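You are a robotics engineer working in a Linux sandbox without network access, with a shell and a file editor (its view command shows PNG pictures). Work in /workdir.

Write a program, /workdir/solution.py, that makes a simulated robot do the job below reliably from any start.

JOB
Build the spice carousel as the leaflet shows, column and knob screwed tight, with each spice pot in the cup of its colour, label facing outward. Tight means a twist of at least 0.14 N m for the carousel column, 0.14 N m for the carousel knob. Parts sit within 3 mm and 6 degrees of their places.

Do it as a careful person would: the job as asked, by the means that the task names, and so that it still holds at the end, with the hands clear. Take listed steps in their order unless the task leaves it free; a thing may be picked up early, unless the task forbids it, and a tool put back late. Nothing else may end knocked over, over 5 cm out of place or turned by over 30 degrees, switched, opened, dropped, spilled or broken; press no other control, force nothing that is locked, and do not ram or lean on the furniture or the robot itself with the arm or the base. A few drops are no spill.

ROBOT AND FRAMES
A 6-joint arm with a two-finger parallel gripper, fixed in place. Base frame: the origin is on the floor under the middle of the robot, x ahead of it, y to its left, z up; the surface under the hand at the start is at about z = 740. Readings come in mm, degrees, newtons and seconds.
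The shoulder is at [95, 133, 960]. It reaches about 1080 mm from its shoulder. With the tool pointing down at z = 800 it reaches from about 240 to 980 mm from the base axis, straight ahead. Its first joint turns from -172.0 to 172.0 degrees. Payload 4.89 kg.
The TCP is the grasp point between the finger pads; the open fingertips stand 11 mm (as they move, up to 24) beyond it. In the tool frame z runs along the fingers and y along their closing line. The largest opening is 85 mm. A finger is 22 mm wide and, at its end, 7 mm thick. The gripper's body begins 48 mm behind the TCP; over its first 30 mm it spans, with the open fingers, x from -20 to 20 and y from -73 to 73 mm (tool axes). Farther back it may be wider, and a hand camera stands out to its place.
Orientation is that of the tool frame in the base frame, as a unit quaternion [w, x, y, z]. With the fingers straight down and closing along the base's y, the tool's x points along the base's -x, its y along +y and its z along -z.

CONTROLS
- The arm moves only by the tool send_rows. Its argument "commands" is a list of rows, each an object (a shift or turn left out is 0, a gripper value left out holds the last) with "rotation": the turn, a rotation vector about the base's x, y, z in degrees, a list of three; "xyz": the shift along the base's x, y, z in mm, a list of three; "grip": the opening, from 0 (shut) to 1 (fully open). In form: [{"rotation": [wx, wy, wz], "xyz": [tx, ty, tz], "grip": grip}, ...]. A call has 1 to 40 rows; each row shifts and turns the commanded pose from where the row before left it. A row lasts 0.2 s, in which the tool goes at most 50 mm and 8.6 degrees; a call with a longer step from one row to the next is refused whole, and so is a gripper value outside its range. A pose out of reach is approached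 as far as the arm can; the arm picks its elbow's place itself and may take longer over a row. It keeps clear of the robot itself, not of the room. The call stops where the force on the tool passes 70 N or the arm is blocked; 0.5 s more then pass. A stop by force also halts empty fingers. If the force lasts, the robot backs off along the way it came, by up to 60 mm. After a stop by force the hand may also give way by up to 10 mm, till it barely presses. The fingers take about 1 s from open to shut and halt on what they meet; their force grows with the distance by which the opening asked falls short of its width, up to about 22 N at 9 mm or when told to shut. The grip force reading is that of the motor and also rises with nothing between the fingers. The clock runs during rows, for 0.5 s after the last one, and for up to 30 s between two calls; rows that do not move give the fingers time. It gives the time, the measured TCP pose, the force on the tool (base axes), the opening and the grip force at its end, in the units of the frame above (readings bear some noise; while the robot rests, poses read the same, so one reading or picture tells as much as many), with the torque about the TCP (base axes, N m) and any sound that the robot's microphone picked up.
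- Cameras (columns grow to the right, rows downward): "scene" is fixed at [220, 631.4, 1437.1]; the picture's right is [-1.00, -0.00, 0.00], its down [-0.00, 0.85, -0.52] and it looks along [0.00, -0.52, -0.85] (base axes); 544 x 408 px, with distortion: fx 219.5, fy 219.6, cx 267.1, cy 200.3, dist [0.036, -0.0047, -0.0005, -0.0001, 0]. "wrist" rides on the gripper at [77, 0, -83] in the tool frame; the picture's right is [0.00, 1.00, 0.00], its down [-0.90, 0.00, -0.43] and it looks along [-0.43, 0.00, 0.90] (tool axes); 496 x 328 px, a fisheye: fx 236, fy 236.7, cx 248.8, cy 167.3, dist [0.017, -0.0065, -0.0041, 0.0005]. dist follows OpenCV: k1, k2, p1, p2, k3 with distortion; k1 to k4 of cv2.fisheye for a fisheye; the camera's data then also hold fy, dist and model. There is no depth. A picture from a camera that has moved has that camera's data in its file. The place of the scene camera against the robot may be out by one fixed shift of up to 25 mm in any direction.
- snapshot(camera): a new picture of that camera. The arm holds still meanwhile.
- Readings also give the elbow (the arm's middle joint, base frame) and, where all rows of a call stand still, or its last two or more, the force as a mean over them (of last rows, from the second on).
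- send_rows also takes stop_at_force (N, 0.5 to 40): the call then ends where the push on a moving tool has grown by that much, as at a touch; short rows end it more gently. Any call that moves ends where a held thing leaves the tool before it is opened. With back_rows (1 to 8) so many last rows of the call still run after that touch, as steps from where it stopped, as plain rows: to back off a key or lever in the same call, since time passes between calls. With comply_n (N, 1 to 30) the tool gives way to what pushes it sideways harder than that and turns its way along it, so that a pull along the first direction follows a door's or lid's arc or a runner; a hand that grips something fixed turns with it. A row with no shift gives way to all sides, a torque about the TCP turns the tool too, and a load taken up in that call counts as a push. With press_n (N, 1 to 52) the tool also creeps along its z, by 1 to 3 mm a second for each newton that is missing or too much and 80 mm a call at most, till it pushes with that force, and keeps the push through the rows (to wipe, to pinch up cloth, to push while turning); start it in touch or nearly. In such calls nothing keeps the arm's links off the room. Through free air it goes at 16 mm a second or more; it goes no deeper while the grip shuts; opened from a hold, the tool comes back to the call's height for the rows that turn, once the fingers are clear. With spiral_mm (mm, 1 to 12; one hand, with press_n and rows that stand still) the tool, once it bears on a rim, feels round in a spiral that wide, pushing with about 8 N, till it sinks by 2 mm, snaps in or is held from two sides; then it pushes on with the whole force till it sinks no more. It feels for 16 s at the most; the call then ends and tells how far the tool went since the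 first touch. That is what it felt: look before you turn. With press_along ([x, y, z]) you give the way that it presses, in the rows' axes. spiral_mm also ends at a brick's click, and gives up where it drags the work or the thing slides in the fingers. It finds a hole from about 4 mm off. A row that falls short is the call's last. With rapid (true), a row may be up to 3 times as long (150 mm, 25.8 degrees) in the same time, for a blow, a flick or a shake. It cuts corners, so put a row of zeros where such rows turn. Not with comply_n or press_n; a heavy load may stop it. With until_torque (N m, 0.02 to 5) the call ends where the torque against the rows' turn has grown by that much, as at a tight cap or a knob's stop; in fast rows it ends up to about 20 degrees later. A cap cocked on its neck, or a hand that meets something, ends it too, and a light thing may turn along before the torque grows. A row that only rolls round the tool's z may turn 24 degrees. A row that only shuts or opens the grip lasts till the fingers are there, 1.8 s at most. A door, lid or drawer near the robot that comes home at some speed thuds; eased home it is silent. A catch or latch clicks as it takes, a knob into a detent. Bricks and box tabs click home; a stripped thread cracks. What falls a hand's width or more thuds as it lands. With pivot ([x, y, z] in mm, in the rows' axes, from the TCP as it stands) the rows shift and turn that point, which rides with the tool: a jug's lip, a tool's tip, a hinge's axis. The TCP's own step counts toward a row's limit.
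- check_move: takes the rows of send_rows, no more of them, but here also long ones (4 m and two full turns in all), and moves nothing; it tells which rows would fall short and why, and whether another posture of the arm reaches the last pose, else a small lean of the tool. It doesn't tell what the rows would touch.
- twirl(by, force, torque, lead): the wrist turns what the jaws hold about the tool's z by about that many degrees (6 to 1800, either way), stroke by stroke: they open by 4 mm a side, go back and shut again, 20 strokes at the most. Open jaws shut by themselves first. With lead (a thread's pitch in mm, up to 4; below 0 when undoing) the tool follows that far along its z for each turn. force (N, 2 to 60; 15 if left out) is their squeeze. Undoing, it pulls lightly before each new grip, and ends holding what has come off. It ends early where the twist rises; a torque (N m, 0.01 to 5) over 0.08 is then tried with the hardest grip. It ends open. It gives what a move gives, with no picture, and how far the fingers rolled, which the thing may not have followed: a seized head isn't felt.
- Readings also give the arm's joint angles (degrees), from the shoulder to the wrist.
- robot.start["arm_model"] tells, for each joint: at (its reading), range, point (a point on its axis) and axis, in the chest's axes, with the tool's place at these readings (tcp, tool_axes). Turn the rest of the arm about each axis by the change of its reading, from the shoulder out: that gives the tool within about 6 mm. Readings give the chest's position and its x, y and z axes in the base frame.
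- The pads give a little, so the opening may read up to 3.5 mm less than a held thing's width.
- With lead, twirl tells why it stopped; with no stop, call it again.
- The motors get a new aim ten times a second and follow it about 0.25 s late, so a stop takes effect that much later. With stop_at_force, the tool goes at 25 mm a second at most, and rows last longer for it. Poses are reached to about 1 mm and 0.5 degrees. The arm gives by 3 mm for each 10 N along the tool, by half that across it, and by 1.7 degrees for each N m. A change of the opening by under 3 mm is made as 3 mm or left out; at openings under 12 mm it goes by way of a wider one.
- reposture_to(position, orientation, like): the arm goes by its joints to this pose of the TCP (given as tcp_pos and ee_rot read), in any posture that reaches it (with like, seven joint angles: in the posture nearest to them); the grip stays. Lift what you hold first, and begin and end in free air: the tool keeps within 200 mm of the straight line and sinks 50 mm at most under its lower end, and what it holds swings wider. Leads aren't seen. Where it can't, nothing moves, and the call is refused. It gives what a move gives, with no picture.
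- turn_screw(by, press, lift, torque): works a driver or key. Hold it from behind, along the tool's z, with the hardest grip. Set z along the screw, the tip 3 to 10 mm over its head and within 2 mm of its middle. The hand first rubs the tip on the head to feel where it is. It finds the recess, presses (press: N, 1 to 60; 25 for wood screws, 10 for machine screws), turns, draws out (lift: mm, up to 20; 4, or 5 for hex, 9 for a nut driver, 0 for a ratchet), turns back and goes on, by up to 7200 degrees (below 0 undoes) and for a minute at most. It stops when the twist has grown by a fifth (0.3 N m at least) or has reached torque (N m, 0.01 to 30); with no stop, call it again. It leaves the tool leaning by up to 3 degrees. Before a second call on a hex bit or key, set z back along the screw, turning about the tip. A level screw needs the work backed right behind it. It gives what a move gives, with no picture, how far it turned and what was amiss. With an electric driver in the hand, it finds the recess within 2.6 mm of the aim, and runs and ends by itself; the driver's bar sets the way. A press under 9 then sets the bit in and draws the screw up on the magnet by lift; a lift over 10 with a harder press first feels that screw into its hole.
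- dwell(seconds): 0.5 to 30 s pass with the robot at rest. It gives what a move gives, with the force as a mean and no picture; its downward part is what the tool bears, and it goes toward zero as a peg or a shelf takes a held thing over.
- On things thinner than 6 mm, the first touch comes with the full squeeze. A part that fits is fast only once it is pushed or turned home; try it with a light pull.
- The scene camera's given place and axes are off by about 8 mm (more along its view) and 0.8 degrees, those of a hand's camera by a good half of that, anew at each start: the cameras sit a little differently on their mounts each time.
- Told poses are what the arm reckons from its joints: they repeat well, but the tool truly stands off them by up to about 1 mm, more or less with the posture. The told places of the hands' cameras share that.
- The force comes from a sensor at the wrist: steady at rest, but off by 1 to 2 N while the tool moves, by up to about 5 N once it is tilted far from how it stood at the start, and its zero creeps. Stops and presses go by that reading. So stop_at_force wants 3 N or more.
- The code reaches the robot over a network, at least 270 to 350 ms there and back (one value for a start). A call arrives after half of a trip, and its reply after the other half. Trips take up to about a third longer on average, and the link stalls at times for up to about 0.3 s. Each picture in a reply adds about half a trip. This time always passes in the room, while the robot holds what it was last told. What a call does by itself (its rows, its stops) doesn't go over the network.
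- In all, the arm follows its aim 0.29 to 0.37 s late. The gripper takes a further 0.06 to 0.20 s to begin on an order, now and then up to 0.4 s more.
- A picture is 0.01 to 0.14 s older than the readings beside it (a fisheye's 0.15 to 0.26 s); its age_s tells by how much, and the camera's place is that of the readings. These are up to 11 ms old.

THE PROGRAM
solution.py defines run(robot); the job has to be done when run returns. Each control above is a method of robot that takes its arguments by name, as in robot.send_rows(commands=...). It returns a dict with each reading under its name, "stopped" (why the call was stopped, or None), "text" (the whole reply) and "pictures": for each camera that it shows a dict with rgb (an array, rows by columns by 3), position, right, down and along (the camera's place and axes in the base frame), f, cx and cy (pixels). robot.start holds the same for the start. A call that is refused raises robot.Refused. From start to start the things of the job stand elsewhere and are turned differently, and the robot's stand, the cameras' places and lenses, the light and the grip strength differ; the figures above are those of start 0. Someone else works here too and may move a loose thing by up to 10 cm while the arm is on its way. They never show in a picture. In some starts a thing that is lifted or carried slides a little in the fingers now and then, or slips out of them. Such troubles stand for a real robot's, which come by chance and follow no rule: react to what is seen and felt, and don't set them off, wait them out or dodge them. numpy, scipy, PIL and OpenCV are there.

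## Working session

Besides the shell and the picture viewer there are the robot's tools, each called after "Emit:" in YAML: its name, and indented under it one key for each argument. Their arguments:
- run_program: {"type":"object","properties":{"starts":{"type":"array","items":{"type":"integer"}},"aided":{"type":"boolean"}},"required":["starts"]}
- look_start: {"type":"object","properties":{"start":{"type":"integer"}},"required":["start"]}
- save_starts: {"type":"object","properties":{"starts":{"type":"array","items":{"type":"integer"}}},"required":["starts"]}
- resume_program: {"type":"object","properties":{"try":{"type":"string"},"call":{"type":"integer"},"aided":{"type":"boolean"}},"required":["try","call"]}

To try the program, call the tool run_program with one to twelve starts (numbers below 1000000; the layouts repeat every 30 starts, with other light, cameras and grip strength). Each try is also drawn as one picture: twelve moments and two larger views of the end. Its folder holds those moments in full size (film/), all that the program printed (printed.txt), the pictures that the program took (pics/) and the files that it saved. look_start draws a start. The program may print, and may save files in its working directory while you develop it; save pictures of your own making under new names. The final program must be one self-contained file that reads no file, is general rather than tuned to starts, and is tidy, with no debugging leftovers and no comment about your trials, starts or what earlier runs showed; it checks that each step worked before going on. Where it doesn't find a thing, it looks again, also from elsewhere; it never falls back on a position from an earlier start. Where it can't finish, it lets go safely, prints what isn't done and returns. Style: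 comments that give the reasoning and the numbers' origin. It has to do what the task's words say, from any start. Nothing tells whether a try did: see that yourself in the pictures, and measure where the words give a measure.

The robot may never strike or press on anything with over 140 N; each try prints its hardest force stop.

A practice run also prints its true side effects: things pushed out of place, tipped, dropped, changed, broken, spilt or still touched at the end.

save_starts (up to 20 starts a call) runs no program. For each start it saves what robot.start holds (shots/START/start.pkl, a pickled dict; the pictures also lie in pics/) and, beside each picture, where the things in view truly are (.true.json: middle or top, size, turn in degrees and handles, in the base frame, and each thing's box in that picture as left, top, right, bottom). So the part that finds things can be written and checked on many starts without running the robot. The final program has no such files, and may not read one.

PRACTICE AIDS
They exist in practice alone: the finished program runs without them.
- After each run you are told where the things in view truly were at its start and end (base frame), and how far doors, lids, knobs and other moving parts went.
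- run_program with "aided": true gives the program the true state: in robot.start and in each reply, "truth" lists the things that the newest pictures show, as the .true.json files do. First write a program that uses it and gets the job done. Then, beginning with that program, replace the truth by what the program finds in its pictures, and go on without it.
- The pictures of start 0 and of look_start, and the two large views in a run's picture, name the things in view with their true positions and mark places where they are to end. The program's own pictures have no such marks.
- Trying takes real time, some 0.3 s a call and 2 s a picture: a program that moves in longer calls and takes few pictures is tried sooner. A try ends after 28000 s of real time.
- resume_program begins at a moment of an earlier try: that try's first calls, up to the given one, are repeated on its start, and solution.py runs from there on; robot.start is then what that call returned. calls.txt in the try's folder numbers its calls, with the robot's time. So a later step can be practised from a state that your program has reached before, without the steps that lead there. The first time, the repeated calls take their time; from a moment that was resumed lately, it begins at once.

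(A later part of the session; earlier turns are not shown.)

```bash
cd /workdir && cat src/c_shapes.py src/d_vision.py
```

```text
# ---------------------------------------------------------------- shapes

WHEEL_RADIUS, PLATE_TOP = 96.5, 4.0
CUP_RADIUS, CUP_CIRCLE, CUP_TOP = 26.3, 66.0, 20.0
LID_TOP, SHOULDER_RADIUS, DOT_HEIGHT, DOT_CIRCLE = 73.5, 2.7, 74.0, 13.4

# Each solid is a list of cylinders (x, y, radius, bottom, top) in the part's own frame, which
# has its origin in the middle of the foot.  The sizes were measured in the wrist camera's pictures.
SOLIDS = {
    'base': [(0, 0, 79.5, 0, 8), (0, 0, 6, 14, 53), (0, 0, 4, 53, 66)],
    'bearing': [(0, 0, 17.7, 0, 9)],
    'wheel': [(0, 0, WHEEL_RADIUS, 0, PLATE_TOP), (0, 0, 16, PLATE_TOP, 30)]
    + [(*CUP_CIRCLE * heading(a)[:2], CUP_RADIUS, PLATE_TOP, CUP_TOP) for a in (0, 90, 180, 270)],
    'column': [(0, 0, 13, 0, 70), (0, 0, 6, 70, 110), (0, 0, 4, 110, 123)],
    'knob': [(0, 0, 15, 0, 17), (0, 0, 8, 17, 27), (0, 0, 13, 27, 36)],
    'pot': [(0, 0, 22, 1, 71), (0, 0, 20.8, 71, LID_TOP)],
}
# Mouths of holes and cups, and the dot on a lid (x, y, radius, height): further edges, which hide nothing.
MOUTHS = {
    'pot': [(DOT_CIRCLE, 0, 4.3, DOT_HEIGHT)],
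    'bearing': [(0, 0, 6.7, 9)],
    'wheel': [(0, 0, 6.5, 30)] + [(*CUP_CIRCLE * heading(a)[:2], 22.8, CUP_TOP) for a in (0, 90, 180, 270)],
}
# The heights above the table at which the stacked parts' feet come to rest, in the leaflet's order.
STACK = {'first bearing': 14, 'black wheel': 23, 'column': 54,
         'second bearing': 124.6, 'white wheel': 133.6, 'knob': 165}
POT_BANDS = (8, 49.5, 58)       # heights of the label's borders and of the lid's lower edge


class Part:
    """A thing of the job.  A pot's x axis points to its label, a wheel's to its first cup."""

    def __init__(self, kind, name, place=None):
        self.kind, self.name, self.pose = kind, name, place
        self.solid = np.array(SOLIDS[kind], float)
        self.height, self.radius = self.solid[:, 4].max(), self.solid[0, 2]
        self.extent = math.hypot(self.radius, self.height / 2)
        self.cups = []          # a wheel's cup colours, counter-clockwise
        self.agreement = 0.0    # with the pictures in which it was found

    @property
    def foot(self):
        return self.pose[:3, 3]

    @property
    def middle(self):
        return apply(self.pose, UP * self.height / 2)

    @property
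    def upright(self):
        return tilt_of(self.pose) < 5

    def at(self, place):
        """A copy in another pose, to try against the pictures."""
        trial = copy.copy(self)
        trial.pose = place
        return trial

    def lying(self, angle):
        """The pose on its side, with its middle over the origin and its top towards that compass angle."""
        return pose(UP * self.radius, UP * angle) @ pose(turn=(0, 90, 0)) @ pose(-UP * self.height / 2)

    def attitudes(self):
        """The poses in which it can come to rest over the origin.  Both faces of a bearing are alike."""
        if self.kind == 'wheel':        # it falls flat, but may end up leaning on something
            return [pose()] + [pose(UP * self.radius * math.sin(math.radians(tilt)), tilt * heading(a))
                               for tilt in (10, 20) for a in range(0, 360, 45)]
        inverted = [pose(UP * self.height, (180, 0, 0))] * (self.kind in ('pot', 'knob'))
        return [pose()] + inverted + [self.lying(a) for a in range(0, 360, 20)]

    def distance(self, points):
        """How far the points are from the part (negative inside)."""
        p = apply(inverse(self.pose), points)[..., None, :]
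        x, y, radius, bottom, top = self.solid.T
        out = np.hypot(p[..., 0] - x, p[..., 1] - y) - radius
        up = np.maximum(bottom - p[..., 2], p[..., 2] - top)
        return (np.hypot(np.maximum(out, 0), np.maximum(up, 0)) + np.minimum(np.maximum(out, up), 0)).min(-1)

    def rim_points(self):
        """Points all over the part's walls, in its own frame."""
        return np.concatenate([[x, y, z] + radius * heading(np.linspace(0, 360, 8 + int(radius / 2), endpoint=False))
                               for x, y, radius, bottom, top in self.solid
                               for z in np.linspace(bottom, top, 2 + int((top - bottom) / 20))])

    def hides(self, points, eye):
        """Which of the points lie behind the part, seen from the eye."""
        to_part = inverse(self.pose)
        p = apply(to_part, points)[:, None]
        ray = apply(to_part, eye) - p + 1e-9
        # The cylinders are shrunk a little so that they do not hide their own edges.
        x, y, radius, bottom, top = (self.solid + [0, 0, -0.4, 0.4, -0.4]).T
        dx, dy = p[..., 0] - x, p[..., 1] - y
        a = ray[..., 0] ** 2 + ray[..., 1] ** 2
        b = (dx * ray[..., 0] + dy * ray[..., 1]) / a
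        half = np.sqrt(np.maximum(b * b - (dx * dx + dy * dy - radius ** 2) / a, 0))
        ends = (bottom - p[..., 2]) / ray[..., 2], (top - p[..., 2]) / ray[..., 2]
        enter = np.maximum(np.maximum(-b - half, np.minimum(*ends)), 0)
        leave = np.minimum(np.minimum(-b + half, np.maximum(*ends)), 1)
        return (leave > enter).any(1)

    def outline(self, eye, spacing):
        """Points on the edges that face the eye and the edges' directions, in the part's frame."""
        eye = apply(inverse(self.pose), eye)
        points, directions = [], []

        def add_arc(x, y, radius, z, wanted):
            angles = np.linspace(0, 360, max(12, int(2 * math.pi * radius / spacing)), endpoint=False)
            angles = angles[wanted(heading(angles))]
            points.append([x, y, z] + radius * heading(angles))
            directions.append(heading(angles + 90))

        for x, y, radius, bottom, top in self.solid:
            view = (eye - [x, y, 0]) * [1, 1, 0]
            # Where the wall looks narrow, its two rims blur into one and only the outer is of use.
            wide = (top - bottom) * norm(view) / norm(eye - [x, y, top]) > 2.5 * spacing
            for z, face_seen in ((top, eye[2] > top), (bottom, eye[2] < bottom)):
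                if self.kind == 'pot' and z > 70:
                    continue        # the lid's shoulder is rounded, see below
                if face_seen:
                    add_arc(x, y, radius, z, lambda out: (out @ view < radius) | wide)
                else:
                    add_arc(x, y, radius, z, lambda out: out @ view > radius)
            if wide and norm(view) > radius:
                heights = np.arange(bottom + spacing, top - spacing / 2, spacing * norm(eye) / norm(view))
                for side in (-1, 1):
                    out = heading(bearing_of(view) + side * math.degrees(math.acos(radius / norm(view))))
                    points.append([x, y, 0] + radius * out + heights[:, None] * UP)
                    directions.append(np.tile(UP, (len(heights), 1)))
        for x, y, radius, z in MOUTHS.get(self.kind, []):
            add_arc(x, y, radius, z, lambda out: np.full(len(out), eye[2] > z))
        if self.kind == 'pot':      # the shoulder shows an edge only where the line of sight grazes it
            angles = np.linspace(0, 360, max(12, int(2 * math.pi * self.radius / spacing)), endpoint=False)
            core = (self.radius - SHOULDER_RADIUS) * heading(angles) + UP * (LID_TOP - SHOULDER_RADIUS)
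            outward, upward = ((eye - core) * heading(angles)).sum(1), eye[2] - core[:, 2]
            normal = unit(abs(upward)[:, None] * heading(angles) + abs(outward)[:, None] * UP)
            points.append((core + SHOULDER_RADIUS * normal)[outward * upward < 0])
            directions.append(heading(angles + 90)[outward * upward < 0])
        if self.kind == 'pot' and tilt_of(self.pose) > 30:      # the bands tell a fallen pot's ends apart
            for z in POT_BANDS:
                add_arc(0, 0, self.radius, z, lambda out: out @ unit(eye * [1, 1, 0]) > 0.5)
        return np.concatenate(points), np.concatenate(directions)


class Leaflet:
    """An A3 sheet that leans back by 27 degrees on a stand.  Its x axis points back from its lower edge."""
    HALF_WIDTH, LENGTH, DEPTH = 210, 297, 200
    SLOPE = np.array([math.sin(math.radians(27)), 0, math.cos(math.radians(27))])
    kind, name, extent = 'leaflet', 'leaflet', 290

    def __init__(self, place):
        self.pose = place

    @property
    def middle(self):
        return apply(self.pose, self.SLOPE * self.LENGTH / 2)

    def distance(self, points):
        x, y, z = apply(inverse(self.pose), points).T
        section = np.max([z * self.SLOPE[0] - x * self.SLOPE[2], x - self.DEPTH, z - self.LENGTH * self.SLOPE[2]], 0)
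        return np.hypot(np.maximum(section, 0), np.maximum(abs(y) - self.HALF_WIDTH, 0))

    def rim_points(self):
        return np.array([self.SLOPE * up + [0, side, 0] for up in np.linspace(0, self.LENGTH, 5)
                         for side in np.linspace(-self.HALF_WIDTH, self.HALF_WIDTH, 7)])

    def hides(self, points, eye):
        return np.zeros(len(points), bool)      # the hand looks from in front of it

    def outline(self, eye, spacing):
        across = np.arange(-self.HALF_WIDTH, self.HALF_WIDTH, 2 * spacing)[:, None] * [0, 1, 0]
        upward = np.arange(0, self.LENGTH, 2 * spacing)[:, None] * self.SLOPE
        side = np.array([0, self.HALF_WIDTH, 0])
        return (np.concatenate([across, upward - side, upward + side]),
                np.array([unit(side)] * len(across) + [self.SLOPE] * 2 * len(upward)))


def fingertip(opening):
    """How far the fingertips stand beyond the TCP: 11 mm when open, more as their 57 mm links swing in."""
    return math.sqrt(57.1 ** 2 - (opening / 2 - 4.9) ** 2) - 32


def hand_boxes(opening):
    """Pad, finger, knuckle, links and palm of one side, as (half width in x, y from, y to, z from, z to)."""
    tip, y = fingertip(opening), opening / 2
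    return [(11, y, y + 7.5, tip - 18, tip), (11, y, y + 13, tip - 42, tip - 18), (14, y, y + 31, tip - 62, tip - 42),
            (19, max(y - 6, 12), max(y + 31, 66), -90, tip - 60), (20, 0, 40, -90, -48)]


def box_points(half, y0, y1, z0, z1, spacing):
    """Points on the surface of a box, and on its mirror image on the other side of the hand."""
    axes = [np.linspace(a, b, math.ceil((b - a) / spacing) + 1) for a, b in ((-half, half), (y0, y1), (z0, z1))]
    grid = np.stack(np.meshgrid(*axes), -1).reshape(-1, 3)
    grid = grid[((grid == grid.min(0)) | (grid == grid.max(0))).any(1)]
    return grid, grid * [1, -1, 1]


def balls(points, radius=0.0):
    return np.column_stack([points, np.full(len(points), radius)])


def hand_body(opening):
    """The hand as balls (x, y, z, radius) in the tool frame: fingers, cable box, housing, camera and its bracket."""
    fingers = np.concatenate([side for box in hand_boxes(opening) for side in box_points(*box, spacing=14)])
    cable_box = np.concatenate(box_points(13, 0, 18, -124, -84, spacing=14)) - [43, 0, 0]
    return np.concatenate([balls(fingers), balls(cable_box), balls([(0, 0, z) for z in range(-110, -220, -25)], 42),
                           balls([(82, 0, -97), (54, 0, -115)], 25)])


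# ---------------------------------------------------------------- pictures

CAMERA_PLACE = np.array([77.0, 0.0, -83.0])     # in the tool frame, as the task gives it


class Camera:
    """The wrist camera's mount.  `error` is its true pose in the frame of the told one."""

    def __init__(self, start, tool):
        self.told = np.eye(4)
        self.told[:3, :3] = tool[:3, :3].T @ self.axes(start['pictures']['wrist'])
        self.told[:3, 3] = CAMERA_PLACE
        self.error = np.eye(4)

    @staticmethod
    def axes(picture):
        return Rotation.from_matrix(np.column_stack([picture[k] for k in ('right', 'down', 'along')])).as_matrix()


class View:
    """One picture of the wrist camera, with the means to look up places and edges in it."""

    def __init__(self, picture, camera, tcp, opening):
        self.lens, self.camera = picture, camera
        self.image = picture['rgb'].astype(np.float32)
        # The told camera position is off by a shift that is fixed in the room, so it is rebuilt from the TCP.
        self.told = np.eye(4)
        self.told[:3, :3] = camera.axes(picture)
        self.tool = self.told @ inverse(camera.told)
        self.tool[:3, 3] = tcp
        self.told[:3, 3] = apply(self.tool, CAMERA_PLACE)
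        self.opening = opening
        self.free = self.free_of_hand()
        self.edges = edge_field(self.image)

    @property
    def pose(self):
        return self.told @ self.camera.error

    @property
    def eye(self):
        return self.pose[:3, 3]

    def project(self, points, place=None):
        place = self.pose if place is None else place
        x, y, z = np.moveaxis((points - place[:3, 3]) @ place[:3, :3], -1, 0)
        lens, k = self.lens, self.lens['dist']
        radius = np.hypot(x, y) + 1e-9
        angle = np.minimum(np.arctan2(radius, z), 1.4)
        a2 = angle * angle
        scale = angle * (1 + a2 * (k[0] + a2 * (k[1] + a2 * (k[2] + a2 * k[3])))) / radius
        return np.stack([lens['cx'] + lens['f'] * x * scale, lens['cy'] + lens['fy'] * y * scale], -1)

    def free_of_hand(self):
        """The mask of pixels inside the lens's circle that do not show the hand."""
        mask = np.zeros(self.image.shape[:2], np.uint8)
        cv2.circle(mask, (round(self.lens['cx']), round(self.lens['cy'])), round(1.06 * self.lens['f']), 1, -1)
        for box in hand_boxes(self.opening):
            for side in box_points(*box, spacing=8):
                self.blank(mask, apply(self.tool, side))
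        return cv2.erode(mask, np.ones((5, 5), np.uint8), borderType=cv2.BORDER_CONSTANT, borderValue=0)

    def free_of(self, things):
        """The mask of pixels that show neither the hand nor any of the things."""
        mask = np.ones_like(self.free)
        for thing in things:
            self.blank(mask, apply(thing.pose, thing.rim_points()))
        return self.free & cv2.erode(mask, np.ones((7, 7), np.uint8))

    def blank(self, mask, points):
        cv2.fillConvexPoly(mask, cv2.convexHull(self.project(points).round().astype(np.int32)), 0)

    def sees(self, pixels):
        return sample(self.free, pixels, cv2.INTER_NEAREST) > 0

    def pixel_size(self, point):
        return norm(point - self.eye) / self.lens['f']


def sample(image, pixels, how=cv2.INTER_LINEAR):
    """The image's values at an array of pixel positions; zero outside."""
    flat = pixels.reshape(-1, 2).astype(np.float32)
    padded = np.resize(flat, (len(flat) // 1000 + 1, 1000, 2))      # remap wants a picture of modest sides
    values = cv2.remap(image, padded, None, how)
    return values.reshape(-1, *image.shape[2:])[:len(flat)].reshape(pixels.shape[:-1] + image.shape[2:])


def edge_field(image):
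    """Per pixel the edge's normal, as a vector at twice its angle so that its sign does not matter.

    The length nears 1 for any edge that stands well out of the picture's grain.
    """
    smooth = cv2.GaussianBlur(np.sqrt(np.maximum(image, 0) + 10), (0, 0), 0.7)
    gx, gy = cv2.Sobel(smooth, -1, 1, 0), cv2.Sobel(smooth, -1, 0, 1)
    xx, yy, xy = (gx * gx).sum(2), (gy * gy).sum(2), (gx * gy).sum(2)
    power = xx + yy
    grain = np.median(power[power > 0]) if power.any() else 1
    return np.dstack([xx - yy, 2 * xy]) / (power + 8 * grain)[..., None]


class Trace:
    """The stretches of a part's outline that one view shows."""

    def __init__(self, part, view, others=()):
        self.view = view
        points, directions = part.outline(view.eye, 2 * view.pixel_size(part.middle))
        world = apply(part.pose, points)
        seen = view.sees(view.project(world)) & ~part.hides(world, view.eye)
        facing = max(1, (~part.hides(world, view.eye)).sum())
        for other in others:
            if other is not part and seen.any():
                seen[seen] = ~other.hides(world[seen], view.eye)
        self.share = seen.sum() / facing
        self.points = world[seen]
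        self.pixels = view.project(self.points)
        self.along = unit(view.project(self.points + 0.1 * directions[seen] @ part.pose[:3, :3].T) - self.pixels)
        self.normal = self.along[:, ::-1] * [1, -1]

    def support(self, pixels=None):
        """Per point, from -1 to 1, whether the picture has an edge that runs as the outline does."""
        pixels = self.pixels if pixels is None else pixels
        nx, ny = self.normal.T
        field = sample(self.view.edges, pixels)
        return field[..., 0] * (nx * nx - ny * ny) + field[..., 1] * 2 * nx * ny

    def offsets(self, reach):
        """How far along each normal the picture's edge lies, and a weight for it."""
        steps = np.arange(-reach - 1, reach + 1.01, 0.25)
        line = self.pixels[:, None] + steps[:, None] * self.normal[:, None]
        profile = sum(sample(self.view.image, line + k * self.along[:, None], cv2.INTER_CUBIC) for k in (-1, 0, 1))
        slope, steps = norm(profile[:, 6:] - profile[:, :-6]), steps[3:-3]
        left, mid, right = slope[:, :-2], slope[:, 1:-1], slope[:, 2:]
        merit = np.where((mid > left) & (mid >= right), mid, 0) * np.exp(-(steps[1:-1] / reach) ** 2)
        pick = np.arange(len(merit)), merit.argmax(1)
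        fine = np.clip((left - right)[pick] / (2 * (left - 2 * mid + right)[pick] - 1e-6), -1, 1)
        offset = steps[1:-1][pick[1]] + 0.25 * fine
        support = self.support(self.pixels + offset[:, None] * self.normal)
        return offset, np.maximum(support, 0) ** 2 * (merit[pick] > 0)

    def response(self, motions):
        """Pixels along the normal that each point moves under each of the small motions."""
        return np.stack([((self.view.project(apply(M, self.points)) - self.pixels) * self.normal).sum(1)
                         for M in motions], 1)


class Freedom:
    """The ways in which a part's pose may differ from the guess, each with its likely size."""

    def __init__(self, slides=(), turns=(), pivot=(0, 0, 0)):
        self.twists = np.array([[*s, 0, 0, 0] for s in slides] + [[0, 0, 0, *t] for t in turns], float)
        self.pivot = np.array(pivot, float)

    def motion(self, amounts):
        """The motion for amounts given in units of the likely sizes."""
        twist = amounts @ self.twists
        return pose(self.pivot + twist[:3], twist[3:]) @ pose(-self.pivot)

    def probes(self):
        return [self.motion(0.01 * row) for row in np.eye(len(self.twists))]


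def level(part, spread=5.0):
    """The freedom of a part that rests on something level.  An upright round part's outline does not tell its spin."""
    turns = [UP * spread] if part.kind == 'wheel' or 5 < tilt_of(part.pose) < 175 else []
    return Freedom([(spread, 0, 0), (0, spread, 0)], turns, part.middle)


def tipping(part, spread):
    """The freedom of a part that may be propped up anyhow."""
    axes = part.pose[:3, :3].T
    return Freedom(spread * np.eye(3), spread * axes[:3 if part.kind == 'wheel' else 2] * min(2, 60 / part.extent), part.middle)


def traces_of(parts, views, others=()):
    """The outlines of which enough shows to measure by.  Of a large part a short arc will do."""
    traces = [Trace(part, view, others) for part in parts for view in views]
    return [t for t in traces if t.share > 0.3 or len(t.points) > 50]


def agreement(traces):
    return float(np.concatenate([t.support() for t in traces]).mean()) if traces else 0.0


def robust_step(response, offset, weight, drift):
    """Least squares in which far-off edges count little; `drift` pulls back towards the first guess."""
    step = np.zeros(response.shape[1])
    for scale in (1.5, 1.0, 0.7, 0.5, 0.5):
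        # Neighbouring points err together, so each counts as if it were good to a pixel only.
        w = weight / (1 + ((offset - response @ step) / scale) ** 2)
        step = np.linalg.solve((response.T * w) @ response + np.eye(len(step)), (response.T * w) @ offset - drift)
    return step


def fit(parts, views, freedom, others=(), search=0.0):
    """Moves the parts, as one body, onto their edges in the views.  Returns the agreement, 1 at best.

    With `search`, poses up to that many likely sizes away are tried first.
    """
    total = np.zeros(len(freedom.twists))
    for reach in ([None] if search else []) + [3, 2, 1.5]:
        traces = traces_of(parts, views, others)
        if not traces:
            return 0.0
        if reach:
            offset, weight = np.concatenate([t.offsets(reach) for t in traces], 1)
            response = np.concatenate([t.response(freedom.probes()) for t in traces]) * 100
            step = robust_step(response, offset, weight, total)
        else:
            step = coarse_search(traces, freedom, search)
        for part in parts:
            part.pose = freedom.motion(step) @ part.pose
        total += step
    return agreement(traces_of(parts, views, others))


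def coarse_search(traces, freedom, search):
    """The amounts of motion, on a grid two pixels fine, that put most of the outline on edges."""
    flows = [np.stack([t.view.project(apply(M, t.points)) - t.pixels for M in freedom.probes()]) * 100 for t in traces]
    speed = np.max([norm(flow).mean(1) for flow in flows], 0) * search
    counts = np.ceil(speed / 2 * min(1, (6000 / np.prod(speed + 1)) ** (1 / len(speed)))).astype(int)
    grid = np.array(list(itertools.product(*[np.linspace(-search, search, 2 * n + 1) for n in counts])))
    merit = sum(t.support(t.pixels + np.tensordot(grid, flow, 1)).sum(1) for t, flow in zip(traces, flows))
    return grid[(merit * (1 - 0.1 * (grid ** 2).mean(1) / search ** 2)).argmax()]


def calibrate(camera, parts, views):
    """Fits the camera's mounting error and the places of the large parts to all views at once.

    The error turns with the hand while the parts stay, so views from different sides tell them apart.
    """
    mount = Freedom(np.eye(3) * 5, np.eye(3) * 0.7)      # the task: a good half of 8 mm and 0.8 degrees
    total = np.zeros(6)
    for reach in (8, 6, 4, 3, 2, 1.5, 1.5):
        freedoms = [level(part) for part in parts]
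        ends = np.cumsum([6] + [len(f.twists) for f in freedoms])
        rows, found = [], []
        for part, freedom, first in zip(parts, freedoms, ends):
            for trace in traces_of([part], views, parts):
                place = trace.view.pose
                row = np.zeros((len(trace.points), ends[-1]))
                row[:, :6] = trace.response([place @ inverse(place @ M) for M in mount.probes()])
                row[:, first:first + len(freedom.twists)] = trace.response(freedom.probes())
                rows.append(row * 100)
                found.append(trace.offsets(reach))
        offset, weight = np.concatenate(found, 1)
        coarse = max(1, reach / 2)
        step = robust_step(np.concatenate(rows) / coarse, offset / coarse, weight, np.pad(total, (0, ends[-1] - 6)))
        total += step[:6]
        camera.error = mount.motion(total)
        for part, freedom, first in zip(parts, freedoms, ends):
            part.pose = freedom.motion(step[first:first + len(freedom.twists)]) @ part.pose
    for view in views:
        view.free = view.free_of_hand()
```

```bash
cd /workdir && cat src/e_finding.py src/f_scene.py
```

```text
# ---------------------------------------------------------------- finding things

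# Hues of lids and cups once the picture is balanced on the white wheel.
HUES = {'red': 2, 'orange': 23, 'yellow': 50, 'green': 127, 'teal': 180, 'blue': 222, 'purple': 272, 'pink': 335}
# The circles (radius, height) by which an upright part is first spotted.  The column's
# chrome mirrors the table, so no single one of its circles shows well.
RINGS = {'base': [(79.5, 8)], 'wheel': [(96.5, 4)], 'pot': [(21, LID_TOP)], 'knob': [(13, 36)],
         'column': [(13, 0), (13, 70), (4, 123)], 'bearing': [(17.7, 9)]}
# Circles (radius, height) that show a part's own colour.
PATCHES = {'base': [(40, 8), (65, 8)], 'pot': [(12, LID_TOP), (22, 65)], 'knob': [(7, 36), (15, 8), (11, 0)],
           'column': [(10, 70)], 'bearing': [(12, 9)]}
# A part in its true pose agrees with the pictures by about 0.5 (chrome) to 0.9, a chance match by up to 0.3.
LEAST_AGREEMENT = {'base': 0.5, 'wheel': 0.5, 'pot': 0.42, 'knob': 0.38, 'column': 0.3, 'bearing': 0.35}
CIRCLE = heading(np.arange(0, 360, 20))


def level_grid(centre, half, cell):
    count = math.ceil(half / cell)
    x, y = np.meshgrid(*[cell * np.arange(-count, count + 1.0)] * 2)
    return np.stack([x, y, 0 * x], -1) + centre


def ring_map(views, grid, radius, height, slack=0):
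    """For each cell of a level grid, how well the views show a circle at that height above it."""
    cell = grid[0, 1, 0] - grid[0, 0, 0]
    around = level_grid(np.zeros(3), radius + cell, cell)
    ring = np.maximum(0, 1 - abs(norm(around) - radius) / cell)
    ring, twice = ring / ring.sum(), heading(2 * bearing_of(around))
    total, weights = 0, 0.5       # half a view of doubt keeps a single glimpse from winning
    for view in views:
        pixels = view.project(grid + UP * height).astype(np.float32)
        seen = view.sees(pixels) & (norm(grid - view.eye) < 2 * (view.eye[2] - grid[0, 0, 2]))
        field = sample(view.edges, pixels)
        half_angle = np.arctan2(field[..., 1], field[..., 0]) / 2
        normal = np.dstack([np.cos(half_angle), np.sin(half_angle)])
        down, across = ((slope * normal).sum(2) for slope in np.gradient(pixels, axis=(0, 1)))
        strength = seen * norm(field) / (across ** 2 + down ** 2 + 1e-9)
        response = (cv2.filter2D(strength * (across ** 2 - down ** 2), -1, ring * twice[..., 0])
                    + cv2.filter2D(strength * 2 * across * down, -1, ring * twice[..., 1]))
        size = 2 * round(slack / cell) + 1
        total = total + cv2.dilate(response, np.ones((size, size), np.uint8))
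        weights = weights + cv2.filter2D(seen.astype(np.float32), -1, ring)
    return total / weights


def peaks(merit, grid, count, apart):
    merit, found = merit.copy(), []
    for _ in range(count):
        found.append(grid.reshape(-1, 3)[merit.argmax()])
        merit[norm(grid - found[-1]) < apart] = -1
    return found


def colour_at(points, views, others=()):
    """The median colour of a patch over the views that show it, or None."""
    colours = []
    for view in views:
        pixels = view.project(points)
        seen = view.sees(pixels)
        for other in others:
            seen &= ~other.hides(points, view.eye)
        if seen.sum() > 3:
            colours.append(np.median(sample(view.image, pixels[seen]), 0))
    return np.median(colours, 0) if colours else None


def plate_colour(wheel, views):
    between_cups = np.concatenate([r * heading(np.arange(45, 360, 90)) for r in (50, 65, 80)])
    return colour_at(apply(wheel.pose, between_cups + UP * PLATE_TOP), views, [wheel])


def tint(colour):
    """A colour with its brightness taken out, so that shadows do not count."""
    level_of = np.log(np.maximum(colour, 0) + 6)
    return level_of - level_of.mean(-1, keepdims=True)


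def read_label(pot, views, others=()):
    """Spins the pot's frame till its x axis meets the white dot on the lid, which marks the label's side.

    Tells whether most of the dot's 4.3 mm circle shows as a step from light to dark.
    Glare on the lid may be as bright as the dot, but it has no such step.
    """
    angles = np.arange(0, 360, 2)
    dots = (DOT_CIRCLE * heading(angles) + UP * DOT_HEIGHT)[:, None]
    steps, weights = 0, 1e-9
    for view in views:
        inner, outer = (view.project(apply(pot.pose, dots + radius * CIRCLE)) for radius in (3.2, 5.4))
        # The weakest colour channel parts white from every lid colour.
        light, dark = sample(view.image, inner).min(-1), sample(view.image, outer).min(-1)
        weight = view.sees(outer).all(-1) / view.pixel_size(pot.middle) ** 2
        steps, weights = steps + weight * np.tanh(20 * (light - dark) / (light + 5)).mean(-1), weights + weight
    steps = steps / weights
    if steps.max() < 0.5:
        return False
    near = wrap(angles - angles[steps.argmax()])
    bump = np.maximum(steps - 0.6 * steps.max(), 0) * (abs(near) < 30)
    pot.pose = pot.pose @ spun(angles[steps.argmax()] + near @ bump / bump.sum())
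    # A degree is only 0.23 mm on the lid, so dot and outline are then fitted together with everything else left free.
    trial, axes = pot.at(pot.pose), pot.pose[:3, :3].T
    fit([trial], views, Freedom(1.5 * axes, axes * [[1.5], [1.5], [8]], apply(pot.pose, UP * LID_TOP)), others)
    pot.pose = pot.pose @ spun(turn_between(pot.pose, trial.pose) @ axes[2])
    return True


# ---------------------------------------------------------------- the scene

class Scene:
    """What is known of the table and the things on it."""

    def __init__(self):
        self.table = 740.0          # the task's rough figure, till the fingertips have felt it
        self.parts = {}
        self.built = []             # the base and what has been mounted on it
        self.leaflet = None
        self.wall = None            # a pose on the wall's foot whose x axis points into the room
        self.white = self.wood = None
        self.field = None           # the outline of the ground that the parts stood on at first

    @property
    def base(self):
        return self.parts['base']

    @property
    def loose(self):
        return [part for part in self.parts.values() if part not in self.built]

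    def things(self, without=()):
        return [thing for thing in [*self.parts.values(), self.leaflet] if thing and thing not in without]

    def on_table(self, point):
        return np.array([*point[:2], self.table])

    # ---- keeping clear

    def clearance(self, poses, body, without=()):
        """For each pose of the hand, the least gap between its body or the wrist and anything else."""
        points = np.concatenate([apply(poses, body[:, :3]), posture(poses[:, :3, 3], poses[:, :3, 2])[1]], 1)
        radii = np.concatenate([body[:, 3], [62] * 3])
        # The table's height is known so well that the fingertips may come 3 mm closer to it than to other things.
        gap = points[..., 2] - self.table + 3
        if self.wall is not None:
            gap = np.minimum(gap, (points - self.wall[:3, 3]) @ self.wall[:3, 0])
        for thing in self.things(without):
            near = norm(points - thing.middle) < thing.extent + radii + 25
            gap[near] = np.minimum(gap[near], thing.distance(points[near]))
        return np.minimum(gap - radii, 25).min(1)

    # ---- colours

    def hsv(self, colours):
        balanced = np.float32(colours / self.white)
        return cv2.cvtColor(balanced.reshape(1, -1, 3), cv2.COLOR_RGB2HSV).reshape(balanced.shape)

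    def hue_errors(self, colour):
        """How far a colour lies from each of HUES, in degrees.  Grey is far from all."""
        hue, saturation, _ = self.hsv(colour)
        return abs(wrap(hue - np.array(list(HUES.values())))) + 100 * (saturation < 0.15)

    def looks_right(self, part, views):
        """Whether the colour at the part's supposed place is the part's own."""
        if part.kind in ('column', 'bearing') and not part.upright:
            return True     # a chrome wall has no colour of its own
        if part.kind == 'wheel':
            colour = plate_colour(part, views)
        else:
            patch = np.concatenate([radius * CIRCLE + UP * height for radius, height in PATCHES[part.kind]])
            colour = colour_at(apply(part.pose, patch), views, [part])
        if colour is None:
            return False
        _, saturation, value = self.hsv(colour)
        if part.kind == 'pot':
            return saturation > 0.15 and part.name == f'{list(HUES)[self.hue_errors(colour).argmin()]} pot'
        if part.kind == 'wheel':
            return (value > 0.6) == (part.name == 'white wheel')
        return saturation < 0.27        # the others are grey; the table has 0.33

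    def cup_errors(self, wheel, views):
        """For each of the wheel's cups, how far its rim's colour lies from each of HUES."""
        others = [wheel] + [part for part in self.built if part.kind == 'pot']
        rims = [colour_at(apply(wheel.pose, CUP_CIRCLE * heading(a) + 24.5 * CIRCLE + UP * CUP_TOP), views, others)
                for a in (0, 90, 180, 270)]
        return np.array([np.zeros(len(HUES)) if rim is None else self.hue_errors(rim) for rim in rims])

    def name_cups(self, views):
        """Reads the cups' colours.  The leaflet shows orange above red, so these count as each wheel's first."""
        wheels = [self.parts['black wheel'], self.parts['white wheel']]
        errors = np.concatenate([self.cup_errors(wheel, views) for wheel in wheels])
        cups, colours = linear_sum_assignment(errors)
        if errors[cups, colours].max() > 25:
            raise Trouble('the colours of the cups are not clear')
        for wheel, own in zip(wheels, np.array(list(HUES))[colours].reshape(2, 4).tolist()):
            first = int(np.argmin([abs(wrap(HUES[colour] - 10)) for colour in own]))
            wheel.cups = own[first:] + own[:first]
            wheel.pose = wheel.pose @ spun(90 * first)

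    def turn_to_cups(self, wheel, views):
        """Finds how a wheel is turned: first the cups' pattern, then, if they have names, which is which."""
        start = wheel.pose

        def merit(angle):
            wheel.pose = start @ spun(angle)
            return agreement(traces_of([wheel], views))
        merit(max(range(-45, 45, 3), key=merit))
        fit([wheel], views, level(wheel), search=1.5)
        if wheel.cups:
            errors = self.cup_errors(wheel, views)[:, [list(HUES).index(colour) for colour in wheel.cups]]
            wheel.pose = wheel.pose @ spun(90 * np.argmin([np.trace(np.roll(errors, -k, 0)) for k in range(4)]))

    # ---- finding

    def candidates(self, kind, views, centre, half, count, without=()):
        """Upright parts of a kind that the views may show on free ground at the centre's height, the likeliest first."""
        large = kind in ('base', 'wheel')
        grid = level_grid(centre, half, 4 if large else 2)
        merit = sum(ring_map(views, grid, *ring, slack=4 * large) for ring in RINGS[kind])
        others = self.things(without)
        for thing in others:
            near = norm(grid - thing.middle) < thing.extent + 20
            merit[near] -= 9 * (thing.distance(grid[near] + UP * 3) < 8)
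        found = []
        for place in peaks(merit, grid, count, 60 if large else 20):
            part = Part(kind, kind, pose(place))
            if kind == 'wheel':
                self.turn_to_cups(part, views)
            part.agreement = fit([part], views, level(part), others, search=1.5 if large else 0.7)
            # A glimpse of an arc proves little: any straight edge matches it.
            part.agreement *= min(1, sum(trace.share for trace in traces_of([part], views, others)))
            if all(norm(part.foot - other.foot) > 10 for other in found):
                found.append(part)
        return sorted(found, key=lambda part: -part.agreement)

    def find_large_parts(self, views, centre):
        """Finds the base and both wheels, and with them the colours of white and of the table."""
        self.parts, centre = {}, self.on_table(centre)
        # Before the camera is calibrated the views agree only to some 10 mm, so less is asked of them.
        wheels = [wheel for wheel in self.candidates('wheel', views, centre, 600, 4) if wheel.agreement > 0.3][:2]
        plates = [plate_colour(wheel, views) for wheel in wheels]
        if len(wheels) < 2 or any(plate is None for plate in plates):
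            raise Trouble('the wheels were not found')
        order = np.argsort([plate.sum() for plate in plates])
        self.white = plates[order[1]]
        for name, k in zip(('black wheel', 'white wheel'), order):
            wheels[k].name = name
            self.parts[name] = wheels[k]
        bases = [base for base in self.candidates('base', views, centre, 600, 4)
                 if base.agreement > 0.25 and self.looks_right(base, views)]
        if not bases:
            raise Trouble('the base was not found')
        self.parts['base'], self.built = bases[0], bases[:1]
        self.wood = tint(colour_at(self.base.foot + 100 * CIRCLE, views))

    def strangeness(self, views, points, known=()):
        """0 where some view shows the table's colour, about 1 for grey or white, NaN where the table is hidden."""
        least = np.nan
        for view in views:
            pixels = view.project(points)
            away = norm(tint(sample(cv2.GaussianBlur(view.image, (0, 0), 1), pixels)) - self.wood)
            seen = sample(view.free_of(known), pixels, cv2.INTER_NEAREST) > 0
            least = np.fmin(least, np.where(seen, away / norm(self.wood - tint(self.white)), np.nan))
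        return least

    def find_surroundings(self, views):
        """Finds the wall at the table's right end and the leaflet behind the base, from where bare table shows."""
        cell = 4
        grid = level_grid(self.base.foot, 800, cell)
        least = self.strangeness(views, grid)
        sign = np.float32(least < 0.3) - np.float32(least > 0.5)        # 1 for table, -1 for something else
        for part in self.parts.values():
            sign[norm(grid - part.foot) < part.radius + 8] = 0
        ahead = bearing_of(self.base.foot - SHOULDER)

        def best_match(angles, allowed, pattern):
            """The place and angle at which a pattern (a function of x, y in its own frame) fits best."""
            around, best = level_grid(np.zeros(3), 270, cell), (-np.inf, None)
            for angle in angles:
                kernel = np.float32(pattern(around @ heading(angle), around @ heading(angle + 90)))
                merit = np.where(allowed, cv2.filter2D(sign, -1, kernel / abs(kernel).sum(), borderType=0), -1)
                if merit.max() > best[0]:
                    best = merit.max(), pose(grid.reshape(-1, 3)[merit.argmax()], UP * angle)
            return best

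        forward, left = (grid - self.base.foot) @ heading(ahead), (grid - self.base.foot) @ heading(ahead + 90)
        wall_merit, self.wall = best_match(ahead + 90 + np.arange(-40, 40), left < -350,
                                           lambda x, y: np.sign(x) * (abs(x) < 16) * (abs(y) < 220))
        half = Leaflet.HALF_WIDTH
        leaflet_merit, place = best_match(
            ahead + np.arange(-45, 46, 2), (forward > 60) & (abs(left) < 400),
            lambda x, y: np.where((x > 0) & (abs(y) < half), -1, 1) * (x > -16) * (x < 28) * (abs(y) < half + 24))
        if min(wall_merit, leaflet_merit) < 0.35:
            raise Trouble('the wall or the leaflet was not found')
        self.leaflet = Leaflet(place)
        fit([self.leaflet], views, Freedom([6 * place[:3, 0], 15 * place[:3, 1]], [2 * UP], place[:3, 3]), search=2)

    def find_small_parts(self, views):
        """Adds the small parts that are still missing, as far as the views show them."""
        wanted = {'pot': [f'{colour} pot' for colour in HUES], 'knob': ['knob'], 'column': ['column'],
                  'bearing': ['first bearing', 'second bearing']}
        # The plainest kinds come first, so that their edges cannot pass for the chrome parts.
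        for kind, names in wanted.items():
            missing = [name for name in names if name not in self.parts]
            for part in self.candidates(kind, views, self.base.foot, 660, len(missing) + 4) if missing else []:
                for part.name in missing:
                    if part.name not in self.parts and self.confirmed(part, views, part.agreement):
                        self.parts[part.name] = part
                        break
        return [name for names in wanted.values() for name in names if name not in self.parts]

    def confirmed(self, part, views, agreed):
        """Whether outline and colour bear out a part.  Reads an upright pot's label on the way."""
        return (agreed > LEAST_AGREEMENT[part.kind] and self.looks_right(part, views)
                and (part.kind != 'pot' or not part.upright or read_label(part, views)))

    def measure(self, part, views, spread=4.0):
        """Refines the pose of a loose part that should be within 2 spreads of where it was.  Tells if it is."""
        trial = part.at(part.pose)
        if not self.confirmed(trial, views, fit([trial], views, level(trial, spread), self.things([part]), search=2)):
            return False
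        part.pose = trial.pose
        return True

    def find_upright(self, part, views, centre, half, without=()):
        """Looks for a part that stands anywhere near a place, at that height.  Tells whether it was found."""
        for found in self.candidates(part.kind, views, centre, half, 5, [part, *without]):
            found.name, found.cups = part.name, part.cups
            if self.confirmed(found, views, found.agreement):
                if part.kind == 'wheel':
                    self.turn_to_cups(found, views)
                part.pose = found.pose
                return True
        return False

    def odd_spots(self, part, views, centre, half):
        """Where a fallen part may lie: on patches of table that no known thing accounts for, or on the carousel."""
        cell, size = 3, max(12, part.radius / 2)
        grid = level_grid(self.on_table(centre), half, cell)
        odd = self.strangeness(views, grid + UP * 4, self.things([part]))
        odd = np.float32(np.clip(np.nan_to_num(odd), 0, 1))
        # A patch stands out from the ground around it, which the floor beyond the table does not.
        merit = cv2.GaussianBlur(odd, (0, 0), size / cell) - cv2.GaussianBlur(odd, (0, 0), 3 * size / cell)
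        spots = peaks(merit, grid, 6, 3 * size)
        top = self.top_tier()[0]
        if norm((top.foot - centre)[:2]) < half:
            heights = [PLATE_TOP, CUP_TOP] if top.kind == 'wheel' else [8]
            spots += [top.foot + 55 * heading(a) + UP * z for z in heights for a in range(0, 360, 45)]
        return spots

    def settle(self, part, views, spot):
        """The part in the attitude and place, within 25 mm of a spot, that the views bear out best."""
        others = self.things([part])
        views = sorted(views, key=lambda view: norm(view.eye - spot) + 999 * (not view.sees(view.project(spot))))[:3]
        trials = [part.at(shifted(attitude, spot)) for attitude in part.attitudes()]
        for trial in trials:
            if part.kind == 'wheel':
                self.turn_to_cups(trial, views)
            traces = traces_of([trial], views, others)
            turns = [UP * 4] * (5 < tilt_of(trial.pose) < 175)
            freedom = Freedom([(10, 0, 0), (0, 10, 0)], turns, trial.middle)
            if traces:
                trial.pose = freedom.motion(coarse_search(traces, freedom, 2.5)) @ trial.pose
            trial.agreement = agreement(traces_of([trial], views, others))
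        trials = sorted(trials, key=lambda trial: -trial.agreement)[:5]
        for trial in trials:
            trial.agreement = fit([trial], views, level(trial, 3), others, search=2)
            propped = trial.at(trial.pose)
            propped.agreement = fit([propped], views, tipping(trial, 3), others, search=2)
            # More freedom always fits a little better, so it has to gain more than that.
            if propped.agreement > trial.agreement + 0.08:
                trial.pose, trial.agreement = propped.pose, propped.agreement - 0.08
            trial.agreement -= 0.3 * (not self.looks_right(trial, views))
        return max(trials, key=lambda trial: trial.agreement)

    # ---- the carousel

    def wheel_of(self, pot):
        return next(part for part in self.parts.values() if pot.name.split()[0] in part.cups)

    def top_tier(self):
        """The uppermost wheel with the pots on it, or the base while it has no wheel."""
        wheels = [part for part in self.built if part.kind == 'wheel']
        if not wheels:
            return [self.base]
        return [wheels[-1]] + [part for part in self.built if part.kind == 'pot' and self.wheel_of(part) is wheels[-1]]

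    def track_carousel(self, views):
        """Measures the carousel anew.  Tells whether it shows within 6 mm of where it was."""
        tier = self.top_tier()
        trial = [part.at(part.pose) for part in tier]
        # A wheel spins freely, and its play on the spindle lets it dip by 2 degrees towards a load.
        turns = [(0.7, 0, 0), (0, 0.7, 0), (0, 0, 2)] if tier[0].kind == 'wheel' else []
        others = self.things(tier) + trial
        fit(trial, views, level(trial[0], 2), others, search=3)
        agreed = fit(trial, views, Freedom([(2, 0, 0), (0, 2, 0)], turns, trial[0].foot), others)
        if agreed < LEAST_AGREEMENT[tier[0].kind]:
            return False
        self.move_carousel(trial[0].pose)
        return True

    def find_carousel(self, views):
        """Looks for a carousel that may have been pushed along, or its wheel spun.  Tells whether it was found."""
        top = self.top_tier()[0]
        trial = top.at(top.pose)
        if not self.find_upright(trial, views, top.foot, 200, self.built):
            return False
        self.move_carousel(trial.pose)
        return self.track_carousel(views)

    def move_carousel(self, top_pose):
        """Books a new pose of the top tier.  What lies below follows it sideways."""
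        tier = self.top_tier()
        motion, shift = top_pose @ inverse(tier[0].pose), (top_pose[:3, 3] - tier[0].foot) * [1, 1, 0]
        for part in self.built:
            part.pose = motion @ part.pose if part in tier else shifted(part.pose, shift)

    def placing_error(self, part, views):
        """How far a mounted part is seen from its goal (mm), and a pot's label from outward (degrees)."""
        seen, goal, others = part.at(part.pose), self.goal(part), self.things([part])
        agreed = fit([seen], views, Freedom(np.eye(3), pivot=seen.foot), others, search=2)
        # Much of a mounted part is hidden, so less is asked of its outline.
        if agreed < LEAST_AGREEMENT[part.kind] - 0.1 or (part.kind == 'pot' and not read_label(seen, views, others)):
            return np.inf, 0
        if part.kind != 'pot':
            return norm(seen.foot - goal[:3, 3]), 0
        part.pose = seen.pose
        return norm(seen.foot - goal[:3, 3]), wrap(bearing_of(seen.pose[:3, 0]) - bearing_of(goal[:3, 0]))

    def goal(self, part, spin=0.0):
        """Where a part belongs.  A pot's label then points away from the carousel's axis."""
        if part.kind == 'pot':
            wheel = self.wheel_of(part)
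            cup = wheel.pose @ spun(90 * wheel.cups.index(part.name.split()[0]))
            place = apply(cup, np.array([CUP_CIRCLE, 0, CUP_TOP - 4])) - UP * (CUP_TOP - 4 - PLATE_TOP)
            return pose(place, UP * bearing_of(cup[:3, 0]))
        return pose(self.on_table(self.base.foot) + UP * STACK[part.name], UP * spin)
```

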